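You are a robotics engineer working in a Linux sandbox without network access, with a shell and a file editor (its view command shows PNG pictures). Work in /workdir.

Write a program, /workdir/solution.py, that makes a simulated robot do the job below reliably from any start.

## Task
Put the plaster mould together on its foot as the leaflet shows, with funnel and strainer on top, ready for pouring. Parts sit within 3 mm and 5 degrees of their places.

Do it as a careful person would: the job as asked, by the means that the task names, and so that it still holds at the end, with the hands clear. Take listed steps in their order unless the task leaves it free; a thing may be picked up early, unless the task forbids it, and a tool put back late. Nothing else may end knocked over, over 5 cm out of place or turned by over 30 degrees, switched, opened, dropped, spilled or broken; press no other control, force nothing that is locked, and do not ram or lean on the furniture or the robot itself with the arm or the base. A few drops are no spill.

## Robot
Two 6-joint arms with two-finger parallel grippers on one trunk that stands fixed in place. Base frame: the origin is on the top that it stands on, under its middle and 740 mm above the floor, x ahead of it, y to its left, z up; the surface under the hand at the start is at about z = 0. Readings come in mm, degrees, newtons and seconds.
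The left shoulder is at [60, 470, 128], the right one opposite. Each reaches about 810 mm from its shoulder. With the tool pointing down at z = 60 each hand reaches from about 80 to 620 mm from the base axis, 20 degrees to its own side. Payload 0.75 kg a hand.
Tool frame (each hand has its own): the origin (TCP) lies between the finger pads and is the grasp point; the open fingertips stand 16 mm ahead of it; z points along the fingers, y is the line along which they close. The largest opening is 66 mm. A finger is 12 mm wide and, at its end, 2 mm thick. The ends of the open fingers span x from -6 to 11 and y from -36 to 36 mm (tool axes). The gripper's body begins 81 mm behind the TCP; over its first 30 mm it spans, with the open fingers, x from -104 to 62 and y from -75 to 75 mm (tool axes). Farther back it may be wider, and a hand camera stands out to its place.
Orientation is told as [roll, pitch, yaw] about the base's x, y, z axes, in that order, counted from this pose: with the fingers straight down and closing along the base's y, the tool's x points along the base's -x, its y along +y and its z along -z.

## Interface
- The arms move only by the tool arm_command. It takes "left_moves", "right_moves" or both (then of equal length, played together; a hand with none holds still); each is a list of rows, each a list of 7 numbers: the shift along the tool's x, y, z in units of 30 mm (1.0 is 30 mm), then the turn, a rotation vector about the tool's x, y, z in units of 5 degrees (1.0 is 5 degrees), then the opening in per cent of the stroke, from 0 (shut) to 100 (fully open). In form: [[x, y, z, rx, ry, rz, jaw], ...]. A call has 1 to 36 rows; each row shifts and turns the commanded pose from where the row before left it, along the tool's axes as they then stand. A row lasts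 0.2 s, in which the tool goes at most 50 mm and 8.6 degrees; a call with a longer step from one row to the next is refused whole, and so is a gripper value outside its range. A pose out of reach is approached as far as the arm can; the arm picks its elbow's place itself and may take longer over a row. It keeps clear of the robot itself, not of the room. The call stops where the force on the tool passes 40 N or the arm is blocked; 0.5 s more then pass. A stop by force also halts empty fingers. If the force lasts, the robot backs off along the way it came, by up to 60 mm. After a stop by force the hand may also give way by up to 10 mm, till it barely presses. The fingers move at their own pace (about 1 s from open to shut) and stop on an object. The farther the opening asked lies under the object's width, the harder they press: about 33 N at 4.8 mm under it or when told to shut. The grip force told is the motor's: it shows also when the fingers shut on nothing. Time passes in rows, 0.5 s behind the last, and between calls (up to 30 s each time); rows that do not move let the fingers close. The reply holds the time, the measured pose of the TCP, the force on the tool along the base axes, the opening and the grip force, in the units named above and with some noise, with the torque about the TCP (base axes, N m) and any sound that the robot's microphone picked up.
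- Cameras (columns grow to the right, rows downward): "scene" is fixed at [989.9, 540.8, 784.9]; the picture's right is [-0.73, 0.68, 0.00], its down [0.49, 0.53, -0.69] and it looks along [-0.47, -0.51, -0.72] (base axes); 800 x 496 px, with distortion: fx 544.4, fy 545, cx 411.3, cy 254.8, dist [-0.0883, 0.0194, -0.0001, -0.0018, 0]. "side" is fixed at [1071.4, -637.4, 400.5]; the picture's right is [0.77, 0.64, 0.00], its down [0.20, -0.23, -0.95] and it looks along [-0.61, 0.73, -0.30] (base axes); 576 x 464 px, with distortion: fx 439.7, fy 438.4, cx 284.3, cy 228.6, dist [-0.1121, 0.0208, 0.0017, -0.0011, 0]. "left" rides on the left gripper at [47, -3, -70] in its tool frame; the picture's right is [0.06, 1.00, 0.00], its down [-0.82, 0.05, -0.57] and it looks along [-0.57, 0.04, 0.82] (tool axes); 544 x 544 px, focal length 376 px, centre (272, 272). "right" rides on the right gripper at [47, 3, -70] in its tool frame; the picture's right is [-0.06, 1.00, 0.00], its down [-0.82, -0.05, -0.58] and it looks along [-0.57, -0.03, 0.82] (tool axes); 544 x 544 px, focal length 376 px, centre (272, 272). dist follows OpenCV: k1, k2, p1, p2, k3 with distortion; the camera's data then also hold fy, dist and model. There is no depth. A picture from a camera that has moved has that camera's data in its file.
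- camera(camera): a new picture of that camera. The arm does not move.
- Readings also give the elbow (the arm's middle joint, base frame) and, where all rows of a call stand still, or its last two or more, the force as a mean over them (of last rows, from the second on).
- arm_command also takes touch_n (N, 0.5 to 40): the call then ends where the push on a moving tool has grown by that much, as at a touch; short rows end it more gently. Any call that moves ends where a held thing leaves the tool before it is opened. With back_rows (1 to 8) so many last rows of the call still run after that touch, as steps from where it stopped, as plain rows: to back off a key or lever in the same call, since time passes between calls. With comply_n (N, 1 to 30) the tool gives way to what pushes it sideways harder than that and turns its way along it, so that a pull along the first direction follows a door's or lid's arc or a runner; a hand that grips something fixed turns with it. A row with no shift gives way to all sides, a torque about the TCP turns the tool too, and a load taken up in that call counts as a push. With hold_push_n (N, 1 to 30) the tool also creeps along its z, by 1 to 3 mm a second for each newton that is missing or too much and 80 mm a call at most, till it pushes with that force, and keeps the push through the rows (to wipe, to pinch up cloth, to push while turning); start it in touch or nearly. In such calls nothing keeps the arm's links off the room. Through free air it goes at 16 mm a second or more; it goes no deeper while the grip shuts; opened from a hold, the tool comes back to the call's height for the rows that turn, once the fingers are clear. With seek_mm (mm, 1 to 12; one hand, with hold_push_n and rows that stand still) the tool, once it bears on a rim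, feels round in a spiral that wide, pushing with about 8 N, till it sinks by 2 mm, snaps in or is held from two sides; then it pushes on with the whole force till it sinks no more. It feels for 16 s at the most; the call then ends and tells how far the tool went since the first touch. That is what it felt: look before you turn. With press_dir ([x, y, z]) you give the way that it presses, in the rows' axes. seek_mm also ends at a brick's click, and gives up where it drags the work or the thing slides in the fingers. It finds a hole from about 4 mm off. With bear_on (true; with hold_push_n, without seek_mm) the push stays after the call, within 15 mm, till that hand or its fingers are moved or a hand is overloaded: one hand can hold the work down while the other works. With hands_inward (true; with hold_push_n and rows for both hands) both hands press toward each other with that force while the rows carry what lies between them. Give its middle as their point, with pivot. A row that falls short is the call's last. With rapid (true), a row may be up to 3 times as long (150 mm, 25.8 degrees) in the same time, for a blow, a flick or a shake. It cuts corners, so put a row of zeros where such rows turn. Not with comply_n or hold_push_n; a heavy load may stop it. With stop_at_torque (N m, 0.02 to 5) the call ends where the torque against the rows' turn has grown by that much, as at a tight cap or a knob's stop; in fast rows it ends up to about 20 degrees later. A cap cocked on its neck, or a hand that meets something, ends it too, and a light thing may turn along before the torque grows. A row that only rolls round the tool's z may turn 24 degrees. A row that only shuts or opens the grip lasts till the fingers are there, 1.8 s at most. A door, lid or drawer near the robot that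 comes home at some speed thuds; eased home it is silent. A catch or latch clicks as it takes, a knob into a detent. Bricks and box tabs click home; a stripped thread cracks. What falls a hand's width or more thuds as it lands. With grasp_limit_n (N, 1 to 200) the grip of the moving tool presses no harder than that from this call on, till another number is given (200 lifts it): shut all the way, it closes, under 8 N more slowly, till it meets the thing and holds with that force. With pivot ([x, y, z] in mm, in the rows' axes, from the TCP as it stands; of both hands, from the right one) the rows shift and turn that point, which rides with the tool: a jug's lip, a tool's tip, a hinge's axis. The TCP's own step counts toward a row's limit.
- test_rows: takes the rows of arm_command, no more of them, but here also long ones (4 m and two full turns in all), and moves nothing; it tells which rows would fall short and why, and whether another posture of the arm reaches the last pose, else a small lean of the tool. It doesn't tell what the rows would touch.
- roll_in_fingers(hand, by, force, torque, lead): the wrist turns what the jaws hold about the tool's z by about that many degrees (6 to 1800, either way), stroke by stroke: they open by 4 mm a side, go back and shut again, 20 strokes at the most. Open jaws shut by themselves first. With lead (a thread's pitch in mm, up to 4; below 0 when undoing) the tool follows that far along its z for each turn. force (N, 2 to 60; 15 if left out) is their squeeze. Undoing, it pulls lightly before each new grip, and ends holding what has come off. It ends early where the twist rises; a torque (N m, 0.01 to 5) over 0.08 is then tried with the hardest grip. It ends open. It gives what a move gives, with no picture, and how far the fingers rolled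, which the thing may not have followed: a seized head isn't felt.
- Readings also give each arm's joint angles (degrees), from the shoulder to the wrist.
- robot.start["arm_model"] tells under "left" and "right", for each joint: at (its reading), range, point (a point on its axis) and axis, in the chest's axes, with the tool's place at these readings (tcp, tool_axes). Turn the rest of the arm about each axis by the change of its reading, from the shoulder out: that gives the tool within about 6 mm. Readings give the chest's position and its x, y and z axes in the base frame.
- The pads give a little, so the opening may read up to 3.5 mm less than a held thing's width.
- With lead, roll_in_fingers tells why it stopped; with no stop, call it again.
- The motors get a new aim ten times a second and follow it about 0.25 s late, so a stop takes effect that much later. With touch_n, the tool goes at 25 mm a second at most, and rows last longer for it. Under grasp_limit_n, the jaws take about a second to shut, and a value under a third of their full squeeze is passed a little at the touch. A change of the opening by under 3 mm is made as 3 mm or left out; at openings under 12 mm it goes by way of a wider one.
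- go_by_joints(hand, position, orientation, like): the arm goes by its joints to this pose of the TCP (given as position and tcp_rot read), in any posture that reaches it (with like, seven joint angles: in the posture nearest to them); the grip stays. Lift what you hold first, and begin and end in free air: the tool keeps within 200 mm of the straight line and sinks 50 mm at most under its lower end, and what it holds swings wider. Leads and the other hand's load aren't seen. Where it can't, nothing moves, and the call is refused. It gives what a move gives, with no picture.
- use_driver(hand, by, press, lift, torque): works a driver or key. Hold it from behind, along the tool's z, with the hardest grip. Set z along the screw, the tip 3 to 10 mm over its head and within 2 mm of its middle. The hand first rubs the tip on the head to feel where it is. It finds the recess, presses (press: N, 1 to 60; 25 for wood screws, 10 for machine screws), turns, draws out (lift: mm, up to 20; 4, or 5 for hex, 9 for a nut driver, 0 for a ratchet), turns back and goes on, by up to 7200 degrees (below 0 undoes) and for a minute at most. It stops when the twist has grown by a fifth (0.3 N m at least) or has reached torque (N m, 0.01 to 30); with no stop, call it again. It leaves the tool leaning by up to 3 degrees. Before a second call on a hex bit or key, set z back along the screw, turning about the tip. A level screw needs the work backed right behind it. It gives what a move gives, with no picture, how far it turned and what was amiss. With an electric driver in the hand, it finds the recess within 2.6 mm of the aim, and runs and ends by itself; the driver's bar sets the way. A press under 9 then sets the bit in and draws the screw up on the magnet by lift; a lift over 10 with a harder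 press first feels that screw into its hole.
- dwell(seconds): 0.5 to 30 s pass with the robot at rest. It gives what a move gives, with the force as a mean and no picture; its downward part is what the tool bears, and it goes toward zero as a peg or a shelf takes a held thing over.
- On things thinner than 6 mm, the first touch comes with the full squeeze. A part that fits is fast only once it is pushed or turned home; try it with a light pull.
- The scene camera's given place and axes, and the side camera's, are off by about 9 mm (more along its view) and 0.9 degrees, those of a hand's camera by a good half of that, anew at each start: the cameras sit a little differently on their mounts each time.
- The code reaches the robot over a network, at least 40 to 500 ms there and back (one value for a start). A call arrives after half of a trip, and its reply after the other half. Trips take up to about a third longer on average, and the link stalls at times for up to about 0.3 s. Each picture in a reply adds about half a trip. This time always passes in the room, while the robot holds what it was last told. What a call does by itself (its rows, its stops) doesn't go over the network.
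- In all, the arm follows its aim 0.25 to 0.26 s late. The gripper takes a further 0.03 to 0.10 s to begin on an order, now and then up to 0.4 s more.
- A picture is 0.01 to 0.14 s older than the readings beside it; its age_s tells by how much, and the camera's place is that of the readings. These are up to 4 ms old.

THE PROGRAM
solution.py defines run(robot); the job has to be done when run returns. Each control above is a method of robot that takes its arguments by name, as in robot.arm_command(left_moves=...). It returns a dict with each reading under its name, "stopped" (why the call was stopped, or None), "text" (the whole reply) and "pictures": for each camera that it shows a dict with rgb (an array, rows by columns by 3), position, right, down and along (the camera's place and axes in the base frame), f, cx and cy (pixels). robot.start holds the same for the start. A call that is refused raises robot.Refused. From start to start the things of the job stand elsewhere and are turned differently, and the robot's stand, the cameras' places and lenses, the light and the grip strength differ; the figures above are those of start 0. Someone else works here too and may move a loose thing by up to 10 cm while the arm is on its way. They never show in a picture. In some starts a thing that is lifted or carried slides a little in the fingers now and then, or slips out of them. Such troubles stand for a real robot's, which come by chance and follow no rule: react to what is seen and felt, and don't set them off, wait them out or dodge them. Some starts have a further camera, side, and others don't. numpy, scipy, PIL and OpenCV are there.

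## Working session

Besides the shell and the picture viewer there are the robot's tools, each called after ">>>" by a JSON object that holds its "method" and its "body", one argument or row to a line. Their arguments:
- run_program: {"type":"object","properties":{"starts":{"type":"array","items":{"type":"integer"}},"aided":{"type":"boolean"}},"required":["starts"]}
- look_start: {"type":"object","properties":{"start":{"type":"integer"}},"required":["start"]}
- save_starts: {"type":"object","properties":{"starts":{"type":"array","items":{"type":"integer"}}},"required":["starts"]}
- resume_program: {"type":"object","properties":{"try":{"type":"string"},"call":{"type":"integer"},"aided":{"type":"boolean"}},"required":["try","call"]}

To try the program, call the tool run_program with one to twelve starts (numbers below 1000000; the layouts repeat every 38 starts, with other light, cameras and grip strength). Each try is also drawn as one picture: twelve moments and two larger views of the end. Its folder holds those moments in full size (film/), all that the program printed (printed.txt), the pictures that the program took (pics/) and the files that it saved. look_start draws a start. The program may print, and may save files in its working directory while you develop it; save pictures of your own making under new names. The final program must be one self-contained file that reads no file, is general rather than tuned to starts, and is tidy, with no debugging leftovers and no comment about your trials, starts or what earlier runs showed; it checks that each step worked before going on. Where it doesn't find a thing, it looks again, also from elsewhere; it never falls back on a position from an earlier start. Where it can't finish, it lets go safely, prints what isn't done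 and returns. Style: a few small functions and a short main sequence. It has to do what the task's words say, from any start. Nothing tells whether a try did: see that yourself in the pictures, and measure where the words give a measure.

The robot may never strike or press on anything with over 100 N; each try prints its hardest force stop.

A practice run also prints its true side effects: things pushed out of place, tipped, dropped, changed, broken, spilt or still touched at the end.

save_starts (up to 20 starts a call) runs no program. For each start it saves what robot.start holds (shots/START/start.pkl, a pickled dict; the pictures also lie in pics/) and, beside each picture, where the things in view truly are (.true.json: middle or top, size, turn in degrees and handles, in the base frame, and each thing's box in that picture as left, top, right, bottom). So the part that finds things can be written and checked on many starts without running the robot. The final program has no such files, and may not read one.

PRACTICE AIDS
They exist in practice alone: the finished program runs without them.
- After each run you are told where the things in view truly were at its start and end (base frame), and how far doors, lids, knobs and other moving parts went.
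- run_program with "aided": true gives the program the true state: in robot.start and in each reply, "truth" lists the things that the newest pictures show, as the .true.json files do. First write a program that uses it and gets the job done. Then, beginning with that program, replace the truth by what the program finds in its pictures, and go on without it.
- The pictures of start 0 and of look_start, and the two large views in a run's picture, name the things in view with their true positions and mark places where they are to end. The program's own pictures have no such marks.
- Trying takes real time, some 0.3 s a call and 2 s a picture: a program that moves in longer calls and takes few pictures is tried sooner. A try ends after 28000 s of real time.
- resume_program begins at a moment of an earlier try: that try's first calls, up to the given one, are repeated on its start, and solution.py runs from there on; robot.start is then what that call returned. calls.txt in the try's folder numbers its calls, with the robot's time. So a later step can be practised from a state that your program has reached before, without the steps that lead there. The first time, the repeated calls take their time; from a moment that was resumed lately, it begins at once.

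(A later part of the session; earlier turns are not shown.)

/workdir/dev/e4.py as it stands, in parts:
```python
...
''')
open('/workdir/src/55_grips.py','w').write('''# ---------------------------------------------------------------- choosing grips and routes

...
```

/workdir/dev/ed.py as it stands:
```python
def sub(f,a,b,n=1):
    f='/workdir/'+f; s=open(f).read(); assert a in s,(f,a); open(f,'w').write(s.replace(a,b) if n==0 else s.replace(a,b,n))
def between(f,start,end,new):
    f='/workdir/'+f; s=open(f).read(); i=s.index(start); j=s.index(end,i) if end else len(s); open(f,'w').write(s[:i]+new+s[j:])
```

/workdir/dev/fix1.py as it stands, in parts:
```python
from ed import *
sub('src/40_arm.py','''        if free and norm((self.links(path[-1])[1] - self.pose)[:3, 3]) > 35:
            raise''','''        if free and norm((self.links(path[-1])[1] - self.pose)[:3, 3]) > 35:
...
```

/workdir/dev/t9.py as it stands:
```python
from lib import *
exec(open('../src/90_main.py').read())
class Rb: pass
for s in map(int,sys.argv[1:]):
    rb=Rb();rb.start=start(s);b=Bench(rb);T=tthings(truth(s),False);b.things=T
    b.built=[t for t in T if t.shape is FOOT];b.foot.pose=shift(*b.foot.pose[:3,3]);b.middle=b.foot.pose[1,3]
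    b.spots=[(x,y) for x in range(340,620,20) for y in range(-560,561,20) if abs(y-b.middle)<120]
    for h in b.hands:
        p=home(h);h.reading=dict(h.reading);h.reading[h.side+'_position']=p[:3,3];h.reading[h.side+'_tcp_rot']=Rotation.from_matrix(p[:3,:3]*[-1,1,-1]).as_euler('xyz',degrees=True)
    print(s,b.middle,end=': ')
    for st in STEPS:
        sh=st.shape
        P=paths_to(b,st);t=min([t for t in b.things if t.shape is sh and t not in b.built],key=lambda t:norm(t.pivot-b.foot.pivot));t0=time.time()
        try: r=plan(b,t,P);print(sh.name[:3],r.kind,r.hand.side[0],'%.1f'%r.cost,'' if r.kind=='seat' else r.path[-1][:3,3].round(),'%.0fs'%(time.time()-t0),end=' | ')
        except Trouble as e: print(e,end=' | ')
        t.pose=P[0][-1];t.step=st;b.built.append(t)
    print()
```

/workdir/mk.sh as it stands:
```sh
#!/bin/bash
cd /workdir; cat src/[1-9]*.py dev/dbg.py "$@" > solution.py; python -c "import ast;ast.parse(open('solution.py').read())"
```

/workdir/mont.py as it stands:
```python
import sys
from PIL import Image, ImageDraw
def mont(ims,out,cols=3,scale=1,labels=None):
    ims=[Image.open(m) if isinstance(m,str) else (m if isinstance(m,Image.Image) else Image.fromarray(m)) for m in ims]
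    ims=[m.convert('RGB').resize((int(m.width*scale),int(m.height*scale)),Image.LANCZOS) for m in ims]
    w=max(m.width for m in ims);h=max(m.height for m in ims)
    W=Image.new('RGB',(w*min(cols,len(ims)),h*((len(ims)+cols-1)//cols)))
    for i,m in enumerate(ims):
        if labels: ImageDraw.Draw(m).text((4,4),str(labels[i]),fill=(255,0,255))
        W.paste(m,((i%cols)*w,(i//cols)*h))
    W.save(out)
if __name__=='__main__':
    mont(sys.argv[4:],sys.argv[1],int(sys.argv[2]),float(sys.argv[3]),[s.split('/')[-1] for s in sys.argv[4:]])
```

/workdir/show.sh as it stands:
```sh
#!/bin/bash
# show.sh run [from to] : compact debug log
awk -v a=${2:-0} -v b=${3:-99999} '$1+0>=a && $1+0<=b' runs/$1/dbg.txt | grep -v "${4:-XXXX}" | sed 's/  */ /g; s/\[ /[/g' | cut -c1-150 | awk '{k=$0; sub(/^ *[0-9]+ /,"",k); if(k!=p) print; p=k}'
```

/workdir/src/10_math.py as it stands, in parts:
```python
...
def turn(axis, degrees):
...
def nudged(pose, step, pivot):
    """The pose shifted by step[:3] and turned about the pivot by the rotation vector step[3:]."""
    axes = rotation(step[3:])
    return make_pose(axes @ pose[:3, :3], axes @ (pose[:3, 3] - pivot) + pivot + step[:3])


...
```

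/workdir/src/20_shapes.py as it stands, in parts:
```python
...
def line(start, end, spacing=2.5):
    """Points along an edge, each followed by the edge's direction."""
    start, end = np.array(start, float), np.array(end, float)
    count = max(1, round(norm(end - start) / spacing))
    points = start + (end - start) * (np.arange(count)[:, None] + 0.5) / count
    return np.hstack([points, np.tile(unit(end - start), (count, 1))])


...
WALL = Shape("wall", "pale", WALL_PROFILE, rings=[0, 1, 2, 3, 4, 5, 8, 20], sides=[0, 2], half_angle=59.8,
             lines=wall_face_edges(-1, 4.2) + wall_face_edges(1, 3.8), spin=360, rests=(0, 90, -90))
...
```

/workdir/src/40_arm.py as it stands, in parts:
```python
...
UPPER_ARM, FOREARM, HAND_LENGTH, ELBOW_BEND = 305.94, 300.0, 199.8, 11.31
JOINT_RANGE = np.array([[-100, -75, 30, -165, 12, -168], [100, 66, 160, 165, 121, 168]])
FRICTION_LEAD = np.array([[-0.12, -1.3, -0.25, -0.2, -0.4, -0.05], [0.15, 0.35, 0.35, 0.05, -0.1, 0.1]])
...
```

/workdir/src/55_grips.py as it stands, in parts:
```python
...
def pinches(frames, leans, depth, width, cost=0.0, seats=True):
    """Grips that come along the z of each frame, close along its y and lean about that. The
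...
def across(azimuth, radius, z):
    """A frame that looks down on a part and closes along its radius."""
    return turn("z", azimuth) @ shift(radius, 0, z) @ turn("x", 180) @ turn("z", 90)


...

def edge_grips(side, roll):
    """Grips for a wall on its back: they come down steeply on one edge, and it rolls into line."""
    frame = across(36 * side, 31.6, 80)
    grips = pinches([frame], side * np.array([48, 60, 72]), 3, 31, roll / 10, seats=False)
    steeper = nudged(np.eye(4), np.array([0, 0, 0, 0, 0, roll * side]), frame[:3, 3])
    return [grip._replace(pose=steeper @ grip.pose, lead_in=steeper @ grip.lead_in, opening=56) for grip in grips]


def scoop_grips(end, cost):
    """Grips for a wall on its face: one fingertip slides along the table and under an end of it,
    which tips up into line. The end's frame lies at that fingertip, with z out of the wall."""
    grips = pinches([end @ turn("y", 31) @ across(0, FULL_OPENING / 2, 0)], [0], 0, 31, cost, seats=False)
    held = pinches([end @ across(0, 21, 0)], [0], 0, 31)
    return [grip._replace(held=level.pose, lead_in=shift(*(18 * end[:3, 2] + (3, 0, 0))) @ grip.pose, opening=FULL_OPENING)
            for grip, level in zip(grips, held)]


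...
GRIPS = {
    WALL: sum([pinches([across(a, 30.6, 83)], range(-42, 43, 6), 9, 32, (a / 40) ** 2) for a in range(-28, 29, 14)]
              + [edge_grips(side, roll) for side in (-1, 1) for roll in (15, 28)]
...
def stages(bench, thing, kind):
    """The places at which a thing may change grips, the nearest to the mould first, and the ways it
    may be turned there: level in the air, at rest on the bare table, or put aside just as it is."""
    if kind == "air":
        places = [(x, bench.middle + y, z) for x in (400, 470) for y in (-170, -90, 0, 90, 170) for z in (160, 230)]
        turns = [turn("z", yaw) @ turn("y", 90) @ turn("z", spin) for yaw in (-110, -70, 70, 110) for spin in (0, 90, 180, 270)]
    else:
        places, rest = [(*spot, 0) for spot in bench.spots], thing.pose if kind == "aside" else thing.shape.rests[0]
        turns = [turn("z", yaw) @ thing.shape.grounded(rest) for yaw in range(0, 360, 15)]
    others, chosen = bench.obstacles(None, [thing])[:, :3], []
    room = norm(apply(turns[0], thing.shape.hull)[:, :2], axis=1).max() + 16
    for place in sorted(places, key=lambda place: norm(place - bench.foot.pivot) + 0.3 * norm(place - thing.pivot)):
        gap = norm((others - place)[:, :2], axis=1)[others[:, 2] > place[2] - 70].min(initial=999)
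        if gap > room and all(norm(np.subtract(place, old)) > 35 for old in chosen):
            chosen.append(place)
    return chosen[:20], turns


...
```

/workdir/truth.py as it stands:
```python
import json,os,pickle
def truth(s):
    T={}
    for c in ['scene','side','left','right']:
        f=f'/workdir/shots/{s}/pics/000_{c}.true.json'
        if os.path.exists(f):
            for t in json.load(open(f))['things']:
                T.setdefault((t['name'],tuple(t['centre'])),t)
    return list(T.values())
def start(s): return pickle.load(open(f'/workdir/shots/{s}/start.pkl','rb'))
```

>>> {"method": "run_program", "body": {
  "starts": [10],
  "aided": true
}}

```text
start 10: the program ran to its end; ended at 409 s after 224 calls; force stops 0; side effects: none; picture: runs/018_start10/film.png
truly, at the start (base frame, mm): mould foot middle [470.0, -10.0, 15.0], turned 90.0 degrees; mould wall middle [591.0, -352.0, 55.0], turned 105.0 degrees; mould wall middle [497.0, -249.0, 55.0], turned -170.0 degrees; mould wall middle [394.0, -347.0, 55.0], turned 50.0 degrees; mould hoop middle [590.0, 245.0, 19.0], turned 100.0 degrees; pouring collar middle [510.0, 350.0, 25.0], turned 90.0 degrees; slip funnel middle [460.0, 225.0, 42.0], turned 180.0 degrees; slip strainer middle [370.0, 402.0, 21.0], turned 66.0 degrees; mould leaflet middle [171.0, -2.0, 133.0], turned 88.0 degrees; mould fittings board middle [495.0, 280.0, 5.0], turned 90.0 degrees; mould wall board middle [495.0, -300.0, 5.0], turned 90.0 degrees
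truly, at the end (base frame, mm): mould foot middle [470.0, -10.0, 15.0], turned 90.0 degrees; mould wall middle [591.0, -352.0, 55.0], turned 105.0 degrees; mould wall middle [367.0, -113.0, 45.0], turned -75.0 degrees; mould wall middle [415.0, -361.0, 55.0], turned -3.0 degrees; mould hoop middle [590.0, 245.0, 19.0], turned 100.0 degrees; pouring collar middle [510.0, 350.0, 25.0], turned 90.0 degrees; slip funnel middle [460.0, 225.0, 42.0], turned 180.0 degrees; slip strainer middle [370.0, 402.0, 21.0], turned 66.0 degrees; mould wall board middle [495.0, -300.0, 5.0], turned 90.0 degrees; mould fittings board middle [495.0, 280.0, 5.0], turned 90.0 degrees
az 0 lean 0 depth 9 w 30.6 z 66 16(17):2/0 10(10):4/0 6(6):5/0 3.3(4):5/1
az 0 lean 42 depth 9 w 31.9 z 60 16(17):1/0 10(10):2/-1 6(5):2/15
az 0 lean 42 depth 12 w 34.0 z 60 16(17):3/0 10(10):4/0 6(7):4/0 3.3(3):5/1
az -14 lean -36 depth 9 w 32.3 z 61 16(17):2/0 10(10):2/0 6(7):3/0 3.3(4):4/1
az -14 lean -36 depth 12 w 32.7 z 59 16(17):2/0 10(10):3/0 6(7):3/0 3.3(4):4/0
az -7 lean -42 depth 11 w 32.5 z 60 16(16):2/0 10(10):3/0 6(7):3/1 3.3(3):4/1
Trouble: stopped in row 4 (right hand): the held thing left the tool
az -28 lean -30 depth 9 w 31.0 z 68 16(17):2/0 10(10):2/1 6(7):2/3 3.3(4):-2/26
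Trouble: the wall is not where it was
Not in place: wall, wall, wall, hoop, collar, funnel, strainer
```

```bash
cd /workdir
cat > dev/fix2.py <<'E'
from ed import *
between('src/55_grips.py','def edge_grips','def scoop_grips','''def edge_grips(side, roll):
    """Grips for a wall on its back: they come down steeply on one edge, and it rolls into line."""
    frame = across(45 * side, 41.5, 37)
    grips = pinches([frame @ turn("y", 90 * side)], range(-36, 37, 18), 6, 19, roll / 20, seats=False)
    steeper = nudged(np.eye(4), np.array([0, 0, 0, 0, 0, roll * side]), frame[:3, 3])
    return [grip._replace(pose=steeper @ grip.pose, lead_in=steeper @ grip.lead_in, opening=40) for grip in grips]


''')
sub('src/55_grips.py','''range(-42, 43, 6), 9, 32, (a / 40) ** 2) for a in range(-28, 29, 14)]''','''range(-42, 43, 6), 11.5, 33, (a / 20) ** 2) for a in range(-14, 15, 7)]''')
sub('src/40_arm.py','[-100, -75, 30,','[-100, -75, 36,')
E
cd dev && python fix2.py && cat t21.py t22.py | head -60
```

```text
from lib import *
exec(open('../src/90_main.py').read())
from multiprocessing import Pool
class Rb: pass
def bench_for(s):
    rb=Rb();rb.start=start(s);b=Bench(rb);b.things=tthings(truth(s),False)
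    b.built=[t for t in b.things if t.shape is FOOT];b.foot.pose=shift(*b.foot.pose[:3,3]);b.middle=b.foot.pose[1,3]
    b.spots=[(x,y) for x in range(340,620,20) for y in range(-560,561,20) if abs(y-b.middle)<120 or abs(y-b.middle)>460]
    for h in b.hands:
        p=home(h);h.reading=dict(h.reading);h.reading[h.side+'_position']=p[:3,3];h.reading[h.side+'_tcp_rot']=Rotation.from_matrix(p[:3,:3]*[-1,1,-1]).as_euler('xyz',degrees=True)
    return b
if __name__=='__main__':
  V=list(survey_views())
  for i in (30,35,44,56):
    s,v=V[i];b=bench_for(s%38);mark_colours(v,b.middle);t=[f for f in find_parts(v,[WALL],[]) if tilt_of(f.pose)>45][0]
    b.things=[o for o in b.things if norm(o.pivot-t.pivot)>50]+[t];t0=time.time();r=plan(b,t,paths_to(b,STEPS[2]))
    print(s%38,t.pivot,'top toward',bearing(t.pose[:3,2]),'x up',t.pose[2,0],r.kind,r.cost,r.hand and (r.hand.side,r.grip.cost,r.grip.opening,r.grip.pose[:3,3],r.path[-1][:3,3],r.hand.joints(t.pose@r.grip.pose)),'%.0fs'%(time.time()-t0))
from t21 import *
cv2.setNumThreads(1)
def setup(s,k=2):
    b=bench_for(s);W=[t for t in b.things if t.shape is WALL]
    for t,st in zip(W[:k],STEPS): t.pose=places(b,st)[0];t.step=st;b.built.append(t)
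    return b,W[2]
def lie(t,rest,x,y,yaw,z=0): t.pose=shift(x,y,z)@turn('z',yaw)@t.shape.rests[rest]
def job(a):
    s,rest,x,y,yaw=a;b,t=setup(s);lie(t,rest,x,y,yaw,10*(170<abs(y-b.middle)<410));r=plan(b,t,paths_to(b,STEPS[2]))
    return '.' if not r.hand else ('?' if r.cost>=20 else r.kind[0].upper() if r.hand.side=='left' else r.kind[0])
if __name__=='__main__':
    b,t=setup(19);lie(t,2,577,-482,114);print(bearing(t.pose[:3,2]));r=plan(b,t,paths_to(b,STEPS[2]));print(r.kind,r.cost,r.hand and (r.hand.side,r.path[-1][:3,3]))
    h=b.hands[1]
    for g in GRIPS[WALL][-4:]: print(h.joints(t.pose@g.pose),h.joints(t.pose@g.pose@shift(z=-45)))
    P=Pool(2)
    for x,y in [(577,-482),(400,-350),(520,-230),(620,-330),(380,-120),(470,-125),(560,-110)]:
        print(x,y,[''.join(P.map(job,[(10,rest,x,y,yaw) for yaw in range(0,360,30)])) for rest in (1,2)],flush=True)
```

```bash
cd /workdir/dev && python - <<'E'
from ed import *
sub('src/55_grips.py','''for spin in (0, 90, 180, 270)]
''','''for spin in (0, 90, 180, 270)]
        turns += [turn("z", yaw) for yaw in range(0, 360, 30) if thing.shape is WALL]
''')
E
python t21.py; time python t22.py; python t9.py 0 3 10 1
```

```text
16 [ 555.37 -477.9    21.45] top toward -110.86594733806078 x up -0.9999380862697653 table 7.505843845562869 ('right', 2.84, 40, array([ 23.63, -31.09,  45.79]), array([ 514.38, -465.21,    0.  ]), array([-13.14,  21.96, 109.96,  55.48,  41.16,  51.  ])) 1s
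19 [ 577.39 -482.17   21.08] top toward -66.28449221429294 x up 0.9999552438944768 None inf None 1s
31 [ 569.23 -482.56   20.11] top toward -89.59226137340235 x up 0.9998709931406718 table 9.029384069921914 ('right', 5.0, 66.0, array([47.93,  3.6 , 72.22]), array([ 370.41, -120.  ,    0.  ]), array([-22.48,  52.  ,  61.89,  51.96,  94.89, 147.35])) 1s
34 [ 544.99 -427.1    19.56] top toward -121.5575369187228 x up 0.9993944303080449 table 8.458073269204446 ('right', 5.0, 66.0, array([47.93, -3.6 , 72.22]), array([350.41, -60.  ,   0.  ]), array([-17.93,  28.52, 107.87,  75.13,  57.74, -39.49])) 0s
-66.0
air 12.414861858689054 ('right', array([ 400., -183.,  160.]))
[-18.14    nan    nan    nan    nan    nan] [-20.66    nan    nan    nan    nan    nan]
[-17.7   nan   nan   nan   nan   nan] [-20.22    nan    nan    nan    nan    nan]
[ 21.9   38.43  89.11 -65.56  70.2   32.63] [ 26.59  35.84  88.67 -62.47  74.94  31.52]
[  21.87   37.34   91.25  -65.93   69.74 -146.35] [  26.63   34.71   90.81  -62.7    74.5  -147.53]
577 -482 ['aaaaaaaaaaaa', '.tttaa.aattt']
400 -350 ['ttttttattttt', '..tttt..ata.']
520 -230 ['aaaatttttttt', 't.tttaa.aaat']
620 -330 ['aaatttttttta', 'ttttaaaaaatt']
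380 -120 ['aaaaaaaaaaaa', '...ttt...aaa']
470 -125 ['aaaaaaaaaaaa', '..ttt...aaa.']
560 -110 ['aaaaaaaaaaaa', '.ttt...aaa..']
0 40.0: wal table r 2.3 [351. -68.   0.] 1s | wal table r 2.2 [410. -60.   0.] 1s | wal seat r 2.9  0s | hoo seat l 0.1  0s | col seat l 0.6  0s | fun air l 3.4 [400. 210. 160.] 8s | str seat l 0.8  0s | 
3 -58.0: wal seat r 0.4  0s | wal seat r 0.4  0s | wal table r 2.8 [ 370. -160.    0.] 3s | hoo seat l 2.2  0s | col seat l 2.0  0s | fun air l 2.2 [400. 112. 160.] 6s | str seat l 2.5  0s | 
10 -10.0: wal seat r 1.6  0s | wal seat r 1.9  0s | wal table r 3.5 [ 370. -120.    0.] 2s | hoo seat l 0.9  0s | col seat l 1.4  0s | fun air l 2.9 [470. 160. 160.] 7s | str seat l 1.4  0s | 
1 90.0: wal table r 1.8 [330.  20.   0.] 5s | wal table r 1.9 [381.  -1.   0.] 3s | wal table r 2.7 [330. -20.   0.] 3s | hoo seat l 0.0  0s | col seat l 0.2  0s | fun air l 4.4 [470.  90. 230.] 9s | str seat l 0.4  0s | 
real	2m32.650s
user	4m41.076s
sys	0m0.718s
```

```bash
cd /workdir && ./mk.sh && cat > sum.sh <<'E'
#!/bin/bash
# sum.sh RUNPREFIX : troubles and end state per start
for d in runs/$1_start*; do echo "== $d $(tail -1 $d/dbg.txt | sed 's/  */ /g') | $(tail -1 $d/printed.txt | cut -c1-80)"; grep "TROUBLE\|SOUND\|Error" $d/dbg.txt | sed 's/  */ /g; s/TROUBLE //' | cut -c1-110 | head -${2:-8}; done
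E
chmod +x sum.sh
```

```text
(no output)
```

>>> {"method": "run_program", "body": {
  "starts": [19,34,16,10,4,1,2,5],
  "aided": true
}}

```text
start 19: the program ran to its end; ended at 6498 s after 1721 calls; force stops 1, the hardest at 40 N; side effects: vm wall0 on the floor; picture: runs/019_start19/film.png
truly, at the start (base frame, mm): mould foot middle [473.0, -13.0, 15.0], turned 91.0 degrees; mould wall middle [576.0, -484.0, 20.0], turned 24.0 degrees; mould wall middle [497.0, -249.0, 55.0], turned -170.0 degrees; mould wall middle [394.0, -347.0, 55.0], turned 50.0 degrees; mould hoop middle [619.0, 355.0, 19.0], turned 82.0 degrees; pouring collar middle [510.0, 350.0, 25.0], turned 90.0 degrees; slip funnel middle [460.0, 225.0, 42.0], turned 180.0 degrees; slip strainer middle [404.0, 365.0, 21.0], turned 93.0 degrees; mould leaflet middle [169.0, 16.0, 133.0], turned 92.0 degrees; mould fittings board middle [495.0, 280.0, 5.0], turned 90.0 degrees; mould wall board middle [495.0, -300.0, 5.0], turned 90.0 degrees
truly, at the end (base frame, mm): mould foot middle [473.0, -13.0, 15.0], turned 91.0 degrees; mould wall middle [250.0, -777.0, -719.0], turned -24.0 degrees; mould wall middle [457.0, 11.0, 65.0], turned 61.0 degrees; mould wall middle [461.0, -39.0, 65.0], turned -178.0 degrees; mould hoop middle [619.0, 355.0, 19.0], turned 82.0 degrees; pouring collar middle [510.0, 350.0, 25.0], turned 90.0 degrees; slip funnel middle [460.0, 225.0, 42.0], turned 180.0 degrees; slip strainer middle [404.0, 365.0, 21.0], turned 93.0 degrees; mould wall board middle [566.0, -444.0, 5.0], turned 91.0 degrees; mould fittings board middle [495.0, 280.0, 5.0], turned 90.0 degrees
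Trouble: the wall is not in the fingers
Trouble: the wall is not in the fingers
Trouble: the wall is not in the fingers
Trouble: the wall is not in the fingers
Trouble: the wall is not in the fingers
Trouble: the wall is not in the fingers
Trouble: stopped in row 1 (right hand): the force on the tool passed its limit at 40 N (the readings are from after the stop)
Trouble: the wall is not in the fingers
Trouble: the wall is not in the fingers
Trouble: the mould is not where it was
Trouble: the mould is not where it was
Trouble: the mould is not where it was
Trouble: the mould is not where it was
Trouble: the mould is not where it was
Trouble: the mould is not where it was
Trouble: the mould is not where it was
Trouble: the mould is not where it was
Trouble: no wall is to be found
Trouble: no wall is to be found
Trouble: the mould is not where it was
Trouble: the mould is not where it was
Trouble: the mould is not where it was
Trouble: the mould is not where it was
Trouble: the mould is not where it was
Trouble: the mould is not where it was
Trouble: the mould is not where it was
Trouble: the mould is not where it was
Trouble: the mould is not where it was
Trouble: the mould is not where it was
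Trouble: the mould is not where it was
Not in place: wall, hoop, collar, funnel, strainer

start 34: the program ran to its end; ended at 813 s after 347 calls; force stops 0; side effects: none; picture: runs/019_start34/film.png
truly, at the start (base frame, mm): mould foot middle [470.0, 40.0, 15.0], turned 90.0 degrees; mould wall middle [544.0, -427.0, 20.0], turned -31.0 degrees; mould wall middle [497.0, -199.0, 55.0], turned -170.0 degrees; mould wall middle [394.0, -297.0, 55.0], turned 50.0 degrees; mould hoop middle [590.0, 295.0, 19.0], turned 100.0 degrees; pouring collar middle [510.0, 400.0, 25.0], turned 90.0 degrees; slip funnel middle [460.0, 275.0, 42.0], turned 180.0 degrees; slip strainer middle [370.0, 452.0, 21.0], turned 48.0 degrees; mould leaflet middle [190.0, 40.0, 133.0], turned 90.0 degrees; mould fittings board middle [495.0, 330.0, 5.0], turned 90.0 degrees; mould wall board middle [495.0, -250.0, 5.0], turned 90.0 degrees
truly, at the end (base frame, mm): mould foot middle [470.0, 40.0, 15.0], turned 90.0 degrees; mould wall middle [499.0, 42.0, 65.0], turned -59.0 degrees; mould wall middle [454.0, 64.0, 65.0], turned 60.0 degrees; mould wall middle [457.0, 14.0, 65.0], turned -179.0 degrees; mould hoop middle [470.0, 39.0, 95.0], turned 90.0 degrees; pouring collar middle [470.0, 41.0, 119.0], turned 85.0 degrees; slip funnel middle [469.0, 41.0, 146.0], turned 64.0 degrees; slip strainer middle [470.0, 66.0, 178.0], turned 88.0 degrees; mould fittings board middle [495.0, 330.0, 5.0], turned 90.0 degrees; mould wall board middle [495.0, -250.0, 5.0], turned 90.0 degrees
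Trouble: stopped in row 10 (right hand): the held thing left the tool
Trouble: stopped in row 1 (left hand): the held thing left the tool
Trouble: the strainer is not seen in the hand
The mould is ready for pouring.

start 16: the program ran to its end; ended at 1199 s after 481 calls; force stops 0; side effects: none; picture: runs/019_start16/film.png
truly, at the start (base frame, mm): mould foot middle [470.0, -10.0, 15.0], turned 90.0 degrees; mould wall middle [558.0, -479.0, 21.0], turned 159.0 degrees; mould wall middle [497.0, -249.0, 55.0], turned -170.0 degrees; mould wall middle [394.0, -347.0, 55.0], turned 50.0 degrees; mould hoop middle [590.0, 245.0, 19.0], turned 100.0 degrees; pouring collar middle [510.0, 350.0, 25.0], turned 90.0 degrees; slip funnel middle [460.0, 225.0, 42.0], turned 180.0 degrees; slip strainer middle [384.0, 372.0, 21.0], turned 65.0 degrees; mould leaflet middle [173.0, -4.0, 133.0], turned 90.0 degrees; mould fittings board middle [495.0, 280.0, 5.0], turned 90.0 degrees; mould wall board middle [495.0, -300.0, 5.0], turned 90.0 degrees
truly, at the end (base frame, mm): mould foot middle [475.0, -17.0, 15.0], turned 90.0 degrees; mould wall middle [504.0, -17.0, 65.0], turned -63.0 degrees; mould wall middle [461.0, 8.0, 65.0], turned 57.0 degrees; mould wall middle [461.0, -42.0, 65.0], turned 177.0 degrees; mould hoop middle [475.0, -17.0, 95.0], turned 89.0 degrees; pouring collar middle [474.0, -16.0, 119.0], turned 90.0 degrees; slip funnel middle [475.0, -16.0, 146.0], turned 1.0 degrees; slip strainer middle [477.0, 11.0, 178.0], turned 89.0 degrees; mould wall board middle [495.0, -300.0, 5.0], turned 90.0 degrees; mould fittings board middle [495.0, 280.0, 5.0], turned 90.0 degrees
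Trouble: the wall is not where it was
Trouble: the right arm cannot reach there
Trouble: the right arm cannot reach there
Trouble: the right arm cannot reach there
Trouble: the wall does not go into its seat
Trouble: the wall does not go into its seat
Trouble: the wall does not go into its seat
Trouble: the wall does not go into its seat
Trouble: stopped in row 2 (left hand): the held thing left the tool
Trouble: stopped in row 5 (left hand): the held thing left the tool
The mould is ready for pouring.

start 10: the program ran to its end; ended at 701 s after 289 calls; force stops 0; side effects: none; picture: runs/019_start10/film.png
truly, at the start (base frame, mm): mould foot middle [470.0, -10.0, 15.0], turned 90.0 degrees; mould wall middle [591.0, -352.0, 55.0], turned 105.0 degrees; mould wall middle [497.0, -249.0, 55.0], turned -170.0 degrees; mould wall middle [394.0, -347.0, 55.0], turned 50.0 degrees; mould hoop middle [590.0, 245.0, 19.0], turned 100.0 degrees; pouring collar middle [510.0, 350.0, 25.0], turned 90.0 degrees; slip funnel middle [460.0, 225.0, 42.0], turned 180.0 degrees; slip strainer middle [370.0, 402.0, 21.0], turned 66.0 degrees; mould leaflet middle [171.0, -2.0, 133.0], turned 88.0 degrees; mould fittings board middle [495.0, 280.0, 5.0], turned 90.0 degrees; mould wall board middle [495.0, -300.0, 5.0], turned 90.0 degrees
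truly, at the end (base frame, mm): mould foot middle [470.0, -10.0, 15.0], turned 90.0 degrees; mould wall middle [500.0, -8.0, 65.0], turned -61.0 degrees; mould wall middle [456.0, 14.0, 65.0], turned 60.0 degrees; mould wall middle [458.0, -36.0, 65.0], turned 179.0 degrees; mould hoop middle [471.0, -10.0, 95.0], turned 90.0 degrees; pouring collar middle [471.0, -9.0, 119.0], turned 150.0 degrees; slip funnel middle [472.0, -10.0, 146.0], turned 26.0 degrees; slip strainer middle [472.0, 16.0, 178.0], turned 88.0 degrees; mould fittings board middle [495.0, 280.0, 5.0], turned 90.0 degrees; mould wall board middle [495.0, -300.0, 5.0], turned 90.0 degrees
Trouble: the wall does not go into its seat
The mould is ready for pouring.

start 4: the program ran to its end; ended at 814 s after 355 calls; force stops 0; side effects: none; picture: runs/019_start4/film.png
truly, at the start (base frame, mm): mould foot middle [470.0, -10.0, 15.0], turned 90.0 degrees; mould wall middle [591.0, -352.0, 55.0], turned 105.0 degrees; mould wall middle [497.0, -249.0, 55.0], turned -170.0 degrees; mould wall middle [394.0, -347.0, 55.0], turned 50.0 degrees; mould hoop middle [613.0, 382.0, 19.0], turned 90.0 degrees; pouring collar middle [510.0, 350.0, 25.0], turned 90.0 degrees; slip funnel middle [460.0, 225.0, 42.0], turned 180.0 degrees; slip strainer middle [353.0, 412.0, 18.0], turned 64.0 degrees; mould leaflet middle [161.0, 12.0, 133.0], turned 91.0 degrees; mould fittings board middle [495.0, 280.0, 5.0], turned 90.0 degrees; mould wall board middle [495.0, -300.0, 5.0], turned 90.0 degrees
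truly, at the end (base frame, mm): mould foot middle [472.0, -11.0, 15.0], turned 90.0 degrees; mould wall middle [502.0, -11.0, 65.0], turned -62.0 degrees; mould wall middle [458.0, 12.0, 65.0], turned 58.0 degrees; mould wall middle [460.0, -37.0, 65.0], turned 179.0 degrees; mould hoop middle [473.0, -12.0, 95.0], turned 89.0 degrees; pouring collar middle [473.0, -11.0, 119.0], turned 89.0 degrees; slip funnel middle [473.0, -12.0, 146.0], turned 19.0 degrees; slip strainer middle [474.0, 14.0, 178.0], turned 89.0 degrees; mould wall board middle [495.0, -300.0, 5.0], turned 90.0 degrees; mould fittings board middle [495.0, 280.0, 5.0], turned 90.0 degrees
Trouble: the wall is not where it was
Trouble: the strainer is not in its place
Trouble: the strainer does not go into its seat
The mould is ready for pouring.

start 1: the program ran to its end; ended at 868 s after 327 calls; force stops 0; side effects: none; picture: runs/019_start1/film.png
truly, at the start (base frame, mm): mould foot middle [470.0, 90.0, 15.0], turned 90.0 degrees; mould wall middle [520.0, -300.0, 55.0], turned 70.0 degrees; mould wall middle [497.0, -149.0, 55.0], turned -170.0 degrees; mould wall middle [394.0, -247.0, 55.0], turned 50.0 degrees; mould hoop middle [590.0, 345.0, 19.0], turned 100.0 degrees; pouring collar middle [510.0, 450.0, 25.0], turned 90.0 degrees; slip funnel middle [460.0, 325.0, 42.0], turned 180.0 degrees; slip strainer middle [328.0, 452.0, 19.0], turned 111.0 degrees; mould leaflet middle [170.0, 103.0, 133.0], turned 91.0 degrees; mould wall board middle [495.0, -200.0, 5.0], turned 90.0 degrees; mould fittings board middle [495.0, 380.0, 5.0], turned 90.0 degrees
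truly, at the end (base frame, mm): mould foot middle [470.0, 90.0, 15.0], turned 90.0 degrees; mould wall middle [499.0, 89.0, 65.0], turned -63.0 degrees; mould wall middle [456.0, 114.0, 65.0], turned 58.0 degrees; mould wall middle [456.0, 64.0, 65.0], turned 178.0 degrees; mould hoop middle [471.0, 89.0, 95.0], turned 89.0 degrees; pouring collar middle [471.0, 90.0, 119.0], turned 90.0 degrees; slip funnel middle [471.0, 90.0, 146.0], turned 14.0 degrees; slip strainer middle [473.0, 116.0, 178.0], turned 87.0 degrees; mould fittings board middle [495.0, 380.0, 5.0], turned 90.0 degrees; mould wall board middle [495.0, -200.0, 5.0], turned 90.0 degrees; mould leaflet middle [170.0, 103.0, 133.0], turned 91.0 degrees
Trouble: the wall is not where it was
The mould is ready for pouring.

start 2: the program ran to its end; ended at 723 s after 322 calls; force stops 0; side effects: none; picture: runs/019_start2/film.png
truly, at the start (base frame, mm): mould foot middle [470.0, 40.0, 15.0], turned 90.0 degrees; mould wall middle [563.0, -345.0, 55.0], turned 55.0 degrees; mould wall middle [497.0, -199.0, 55.0], turned -170.0 degrees; mould wall middle [394.0, -297.0, 55.0], turned 50.0 degrees; mould hoop middle [590.0, 295.0, 19.0], turned 100.0 degrees; pouring collar middle [510.0, 400.0, 25.0], turned 90.0 degrees; slip funnel middle [460.0, 275.0, 42.0], turned 180.0 degrees; slip strainer middle [330.0, 422.0, 19.0], turned 100.0 degrees; mould fittings board middle [495.0, 330.0, 5.0], turned 90.0 degrees; mould leaflet middle [160.0, 51.0, 133.0], turned 91.0 degrees; mould wall board middle [495.0, -250.0, 5.0], turned 90.0 degrees
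truly, at the end (base frame, mm): mould foot middle [470.0, 40.0, 15.0], turned 90.0 degrees; mould wall middle [499.0, 41.0, 65.0], turned -62.0 degrees; mould wall middle [454.0, 64.0, 65.0], turned 59.0 degrees; mould wall middle [457.0, 14.0, 65.0], turned 179.0 degrees; mould hoop middle [471.0, 40.0, 95.0], turned 89.0 degrees; pouring collar middle [471.0, 41.0, 119.0], turned 90.0 degrees; slip funnel middle [471.0, 41.0, 146.0], turned 3.0 degrees; slip strainer middle [473.0, 67.0, 178.0], turned 88.0 degrees; mould fittings board middle [495.0, 330.0, 5.0], turned 90.0 degrees; mould wall board middle [495.0, -250.0, 5.0], turned 90.0 degrees
Trouble: stopped in row 5 (right hand): the held thing left the tool
The mould is ready for pouring.

start 5: the program ran to its end; ended at 719 s after 312 calls; force stops 0; side effects: none; picture: runs/019_start5/film.png
truly, at the start (base frame, mm): mould foot middle [470.0, -10.0, 15.0], turned 90.0 degrees; mould wall middle [564.0, -402.0, 55.0], turned -56.0 degrees; mould wall middle [497.0, -249.0, 55.0], turned -170.0 degrees; mould wall middle [394.0, -347.0, 55.0], turned 50.0 degrees; mould hoop middle [590.0, 245.0, 19.0], turned 100.0 degrees; pouring collar middle [510.0, 350.0, 25.0], turned 90.0 degrees; slip funnel middle [460.0, 225.0, 42.0], turned 180.0 degrees; slip strainer middle [290.0, 334.0, 12.0], turned 123.0 degrees; mould leaflet middle [163.0, 16.0, 133.0], turned 89.0 degrees; mould wall board middle [495.0, -300.0, 5.0], turned 90.0 degrees; mould fittings board middle [495.0, 280.0, 5.0], turned 90.0 degrees
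truly, at the end (base frame, mm): mould foot middle [470.0, -10.0, 15.0], turned 90.0 degrees; mould wall middle [499.0, -8.0, 65.0], turned -59.0 degrees; mould wall middle [455.0, 14.0, 65.0], turned 61.0 degrees; mould wall middle [457.0, -36.0, 65.0], turned -180.0 degrees; mould hoop middle [471.0, -11.0, 95.0], turned 90.0 degrees; pouring collar middle [471.0, -11.0, 119.0], turned 180.0 degrees; slip funnel middle [470.0, -11.0, 146.0], turned 160.0 degrees; slip strainer middle [469.0, 16.0, 178.0], turned 92.0 degrees; mould wall board middle [495.0, -300.0, 5.0], turned 90.0 degrees; mould fittings board middle [495.0, 280.0, 5.0], turned 90.0 degrees
Trouble: the collar does not go into its seat
Trouble: the funnel is not where it was
The mould is ready for pouring.
```

```bash
cd /workdir && ./show.sh 019_start19 150 900 "  at \|built\|locate\|survey\|funnel\|strainer\|collar\|hoop\|foot" | awk '$1>195' | head -80
```

```text
 199 jaw right 46 -> 46.0
 201 PLAN wall seat right cost 1.68 grip az 5 lean 24 goal [467.1 -12.9 20. ] yaw -120.1 tilt 0.0 call 77
 203 sight 27 wall 0.85 moved [-0.3 0.9 6.2 -0.5 0.6 -0.5] est-true [-0.5 -1.4 2.3] yaw -0.7 truetilt 0
 205 sight 28 wall 0.82 moved [0.1 0.1 -0.2 0.2 -0. -0. ] est-true [-0.3 -1.3 2.1] yaw -0.8 truetilt 0
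 208 sight 29 wall 0.80 moved [0.2 -0.3 -0.1 -0.1 -0.1 -0. ] est-true [-0.1 -1.6 2. ] yaw -0.8 truetilt 0
 211 jaw right 0 -> 32.3
 213 sight 30 wall 0.89 moved [1.6 -1.1 0.1 -0.1 1.7 -2.2] est-true [-0.6 -1.2 1.6] yaw -0.3 truetilt 0
 213 PLAN wall seat right cost 1.00 grip az 5 lean 24 goal [467.1 -12.9 20. ] yaw -120.1 tilt 0.0 call 86
 231 sight 32 wall 0.77 moved [0.7 3.7 -0.7 -0.8 -0.5 -1. ] est-true [0.3 2.1 0.8] yaw -0.6 truetilt 2
 235 sight 33 wall 0.83 moved [-0.4 -1.7 -0.6 -0.8 0.7 -0.3] est-true [-0.4 1.1 0.4] yaw -0.8 truetilt 1
 237 sight 34 wall 0.81 moved [0.4 -0.5 -0.1 -0. -0. -0. ] est-true [0.5 1.2 0.4] yaw -1.3 truetilt 0
 240 sight 35 wall 0.77 moved [-0.5 -0.2 0.1 -0.1 0.2 0. ] est-true [0.1 0.5 0.6] yaw -1.7 truetilt 0
 244 jaw right 46 -> 46.0
 246 PLAN wall air right cost 12.56 grip az -4 lean 149 goal [400. -182.5 160. ] yaw -160.0 tilt 90.0 call 101
 259 sight 38 wall 0.81 moved [-0.4 -0.6 4.2 0.4 -0.1 -0.1] est-true [-1.9 0.6 3.7] yaw 66.6 truetilt 89
 264 sight 39 wall 0.77 moved [-0.1 0.3 -0.4 0. 0. 0. ] est-true [-2. 0.8 3.3] yaw 67.6 truetilt 89
 271 sight 40 wall 0.80 moved [0.2 -0. -0.5 0.1 -0. 0. ] est-true [-1.8 0.8 2.8] yaw 74.1 truetilt 89
 277 sight 41 wall 0.80 moved [-0.1 -0.1 -0. -0. 0.1 -0. ] est-true [-1.9 0.7 2.8] yaw 69.6 truetilt 89
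 286 jaw right 0 -> 0.0
 286 TROUBLE the wall is not in the fingers call 120
 288 jaw left 66 -> 66.1
 290 jaw right 0 -> 0.0
 292 jaw right 14 -> 14.1
 303 wall [557.3 -445.4 -8.2] yaw -165.1 tilt 89.8 0.87 est-true [-3.4 6. 0.1] yaw 110.9 truetilt 89
 303 PLAN wall air right cost 12.98 grip az 4 lean 149 goal [470. -12.5 230. ] yaw -160.0 tilt 90.0 call 127
 312 sight 43 wall 0.82 moved [1.3 -5.3 2.7 -0.3 0.6 -0.3] est-true [-2.1 0.7 2.8] yaw 98.5 truetilt 89
 318 sight 44 wall 0.79 moved [0.5 0.2 -0. 0.2 0. -0.1] est-true [-1.6 0.9 2.8] yaw 112.9 truetilt 89
 324 sight 45 wall 0.77 moved [-0.1 0. -0.2 0. 0. -0. ] est-true [-1.7 0.9 2.6] yaw 117.0 truetilt 89
 331 sight 46 wall 0.79 moved [-0. -0. 0.1 0. -0. -0. ] est-true [-1.8 0.9 2.7] yaw 118.5 truetilt 89
 339 jaw right 0 -> 0.0
 339 TROUBLE the wall is not in the fingers call 145
 342 jaw left 66 -> 66.1
 344 jaw right 0 -> 0.0
 347 jaw right 14 -> 14.1
 371 wall [567.8 -464. -7.7] yaw -166.1 tilt 89.9 0.86 est-true [-3.4 7.4 0.5] yaw 112.9 truetilt 89
 371 PLAN wall air right cost 13.31 grip az -4 lean 149 goal [400. -182.5 160. ] yaw -160.0 tilt 90.0 call 153
 388 sight 48 wall 0.81 moved [1.1 -6.3 3.3 -0.8 0.5 -0.3] est-true [-2.3 1. 3.8] yaw 63.6 truetilt 89
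 394 sight 49 wall 0.80 moved [0.4 0.2 -0.7 0.1 0.1 0. ] est-true [-2. 1.3 3. ] yaw 67.5 truetilt 89
 400 sight 50 wall 0.78 moved [0.2 -0. -0.1 0. 0.2 -0. ] est-true [-1.8 1.2 2.9] yaw 60.2 truetilt 89
 407 sight 51 wall 0.79 moved [-0.1 -0. 0. 0. 0. 0. ] est-true [-1.9 1.2 3. ] yaw 60.7 truetilt 89
 416 jaw right 0 -> 0.0
 416 TROUBLE the wall is not in the fingers call 172
 419 jaw left 66 -> 66.1
 421 jaw right 0 -> 0.0
 424 jaw right 14 -> 14.1
 438 wall [577.4 -481.9 -7.8] yaw -169.2 tilt 89.9 0.85 est-true [-3.3 7.9 0.4] yaw 113.8 truetilt 89
 438 PLAN wall air right cost 13.02 grip az -4 lean 149 goal [400. -182.5 160. ] yaw -160.0 tilt 90.0 call 179
 455 sight 53 wall 0.84 moved [1.1 -6.4 3.3 -0.7 0.7 -0.2] est-true [-2.2 1.4 3.7] yaw 68.4 truetilt 89
 461 sight 54 wall 0.80 moved [0.3 -0.1 -0.6 0.1 0.1 0. ] est-true [-2. 1.3 3.1] yaw 71.4 truetilt 89
 468 sight 55 wall 0.80 moved [-0. -0.1 0. 0. 0.2 0.1] est-true [-2. 1.2 3.2] yaw 58.7 truetilt 89
 474 sight 56 wall 0.79 moved [0.3 0.3 -0.3 0. -0. -0. ] est-true [-1.7 1.5 2.9] yaw 63.2 truetilt 89
 484 jaw right 0 -> 0.0
 484 TROUBLE the wall is not in the fingers call 198
 486 jaw left 66 -> 66.1
 488 jaw right 0 -> 0.0
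 492 jaw right 14 -> 14.1
 506 wall [582.9 -497.3 -7.6] yaw -179.4 tilt 89.7 0.86 est-true [-3.5 7.1 0.7] yaw 105.6 truetilt 89
 506 PLAN wall air right cost 13.78 grip az 4 lean 149 goal [470. -12.5 230. ] yaw -160.0 tilt 90.0 call 205
 532 sight 58 wall 0.84 moved [1.3 -6.2 2.6 -0. 0.5 -0.5] est-true [-2.2 0.9 3.3] yaw 103.5 truetilt 89
 538 sight 59 wall 0.80 moved [0.2 0.1 -0.3 0.2 -0. -0.1] est-true [-2. 1. 3.] yaw 115.4 truetilt 89
 544 sight 60 wall 0.79 moved [0.3 -0.1 -0.2 0.1 0. -0. ] est-true [-1.7 0.9 2.7] yaw 121.6 truetilt 89
 550 sight 61 wall 0.77 moved [-0.2 0.1 0.1 0. -0. -0. ] est-true [-1.9 1. 2.8] yaw 122.3 truetilt 89
 559 jaw right 0 -> 0.0
 559 TROUBLE the wall is not in the fingers call 225
 562 jaw left 66 -> 66.1
 564 jaw right 0 -> 0.0
 567 jaw right 14 -> 14.1
 592 wall [585.4 -515.3 -6.9] yaw -163.8 tilt 90.1 0.85 est-true [-3.3 7.8 1.1] yaw 123.2 truetilt 89
 592 PLAN wall air right cost 14.05 grip az 4 lean 149 goal [470. -102.5 230. ] yaw -160.0 tilt 90.0 call 233
 616 sight 63 wall 0.83 moved [1.1 -6. 2.3 -0.3 0.2 -0.5] est-true [-2.1 1.7 3.4] yaw 105.4 truetilt 89
 623 sight 64 wall 0.81 moved [0.2 0.1 -0.5 0.2 -0. -0.1] est-true [-2. 1.8 3. ] yaw 117.4 truetilt 89
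 630 sight 65 wall 0.79 moved [0.2 0. -0.1 0.1 -0. -0. ] est-true [-1.8 1.8 2.8] yaw 122.7 truetilt 89
 636 sight 66 wall 0.78 moved [0.1 -0.1 -0.1 0. -0. -0. ] est-true [-1.7 1.7 2.7] yaw 123.8 truetilt 89
 646 jaw right 0 -> 0.0
 646 TROUBLE the wall is not in the fingers call 253
 648 jaw left 66 -> 66.1
 650 jaw right 0 -> 0.0
 653 jaw right 14 -> 14.1
 678 wall [587.1 -533.1 -7.1] yaw -176.7 tilt 89.8 0.86 est-true [-2.8 7.9 1.1] yaw 111.3 truetilt 89
 678 PLAN wall air right cost 13.65 grip az -4 lean 149 goal [470. -12.5 230. ] yaw -160.0 tilt 90.0 call 261
```

View /workdir/runs/019_start19/film.png

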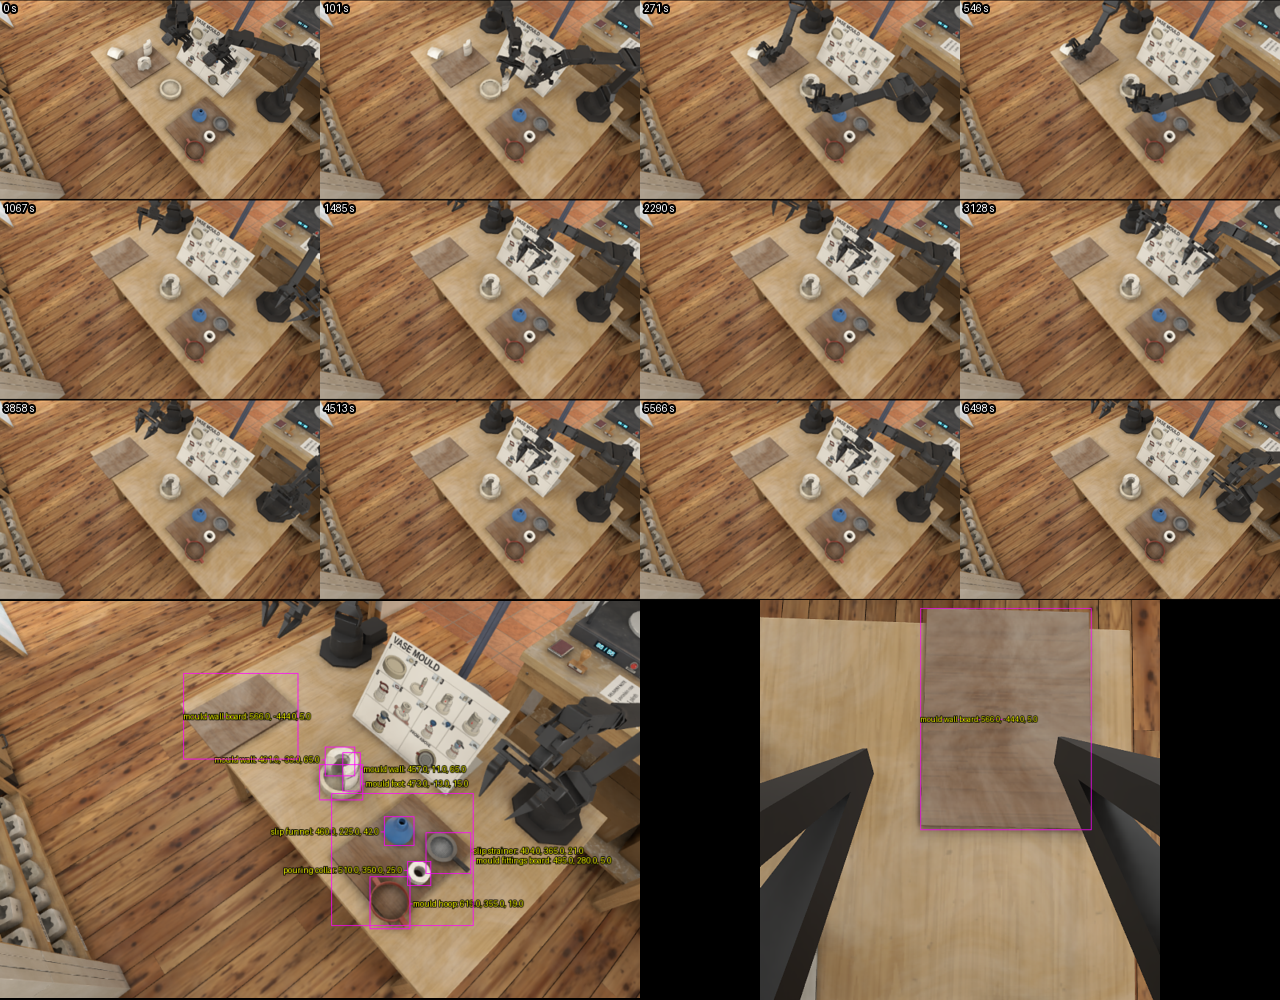

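```bash
cd /workdir/runs/019_start19 && ls d00*_survey.jpg; python ../../mont.py ../../v/m.png 3 0.5 d006_survey.jpg d038_sight.jpg d039_sight.jpg d041_sight.jpg d042_survey.jpg d046_sight.jpg; cd /workdir; python - <<'E'
import sys; sys.path.insert(0,'/workdir/dev')
from lib import *
for s in range(38):
    for t in truth(s):
        if t['name']=='mould wall' and t['tilt']>10: print(s,t['centre'],t['yaw'],t['tilt'],[ (u['centre'],u['size']) for u in truth(s) if u['name']=='mould wall board'])
print([t for t in truth(0) if 'board' in t['name']])
E
```

```text
d001_survey.jpg
d003_survey.jpg
d004_survey.jpg
d005_survey.jpg
16 [558.0, -479.0, 21.0] 159.0 90 [([495.0, -300.0, 5.0], [240.0, 320.0, 10.0])]
19 [576.0, -484.0, 20.0] 24.0 89 [([495.0, -300.0, 5.0], [240.0, 320.0, 10.0])]
31 [567.0, -483.0, 20.0] 1.0 89 [([495.0, -300.0, 5.0], [240.0, 320.0, 10.0])]
34 [544.0, -427.0, 20.0] -31.0 89 [([495.0, -250.0, 5.0], [240.0, 320.0, 10.0])]
[{'name': 'mould wall board', 'centre': [495.0, -250.0, 5.0], 'size': [240.0, 320.0, 10.0], 'yaw': 90.0, 'tilt': 0, 'foot_top_z': [0.0, 10.0], 'box': [234, 152, 418, 268]}, {'name': 'mould fittings board', 'centre': [495.0, 330.0, 5.0], 'size': [240.0, 320.0, 10.0], 'yaw': 90.0, 'tilt': 0, 'foot_top_z': [0.0, 10.0], 'box': [421, 277, 656, 490]}]
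  File "/workdir/runs/019_start19/../../mont.py", line 13, in <module>
    mont(sys.argv[4:],sys.argv[1],int(sys.argv[2]),float(sys.argv[3]),[s.split('/')[-1] for s in sys.argv[4:]])
    ~~~~^^^^^^^^^^^^^^^^^^^^^^^^^^^^^^^^^^^^^^^^^^^^^^^^^^^^^^^^^^^^^^^^^^^^^^^^^^^^^^^^^^^^^^^^^^^^^^^^^^^^^^^
  File "/workdir/runs/019_start19/../../mont.py", line 4, in mont
    ims=[Image.open(m) if isinstance(m,str) else (m if isinstance(m,Image.Image) else Image.fromarray(m)) for m in ims]
         ~~~~~~~~~~^^^
    fp = builtins.open(filename, "rb")
FileNotFoundError: [Errno 2] No such file or directory: 'd006_survey.jpg'
```

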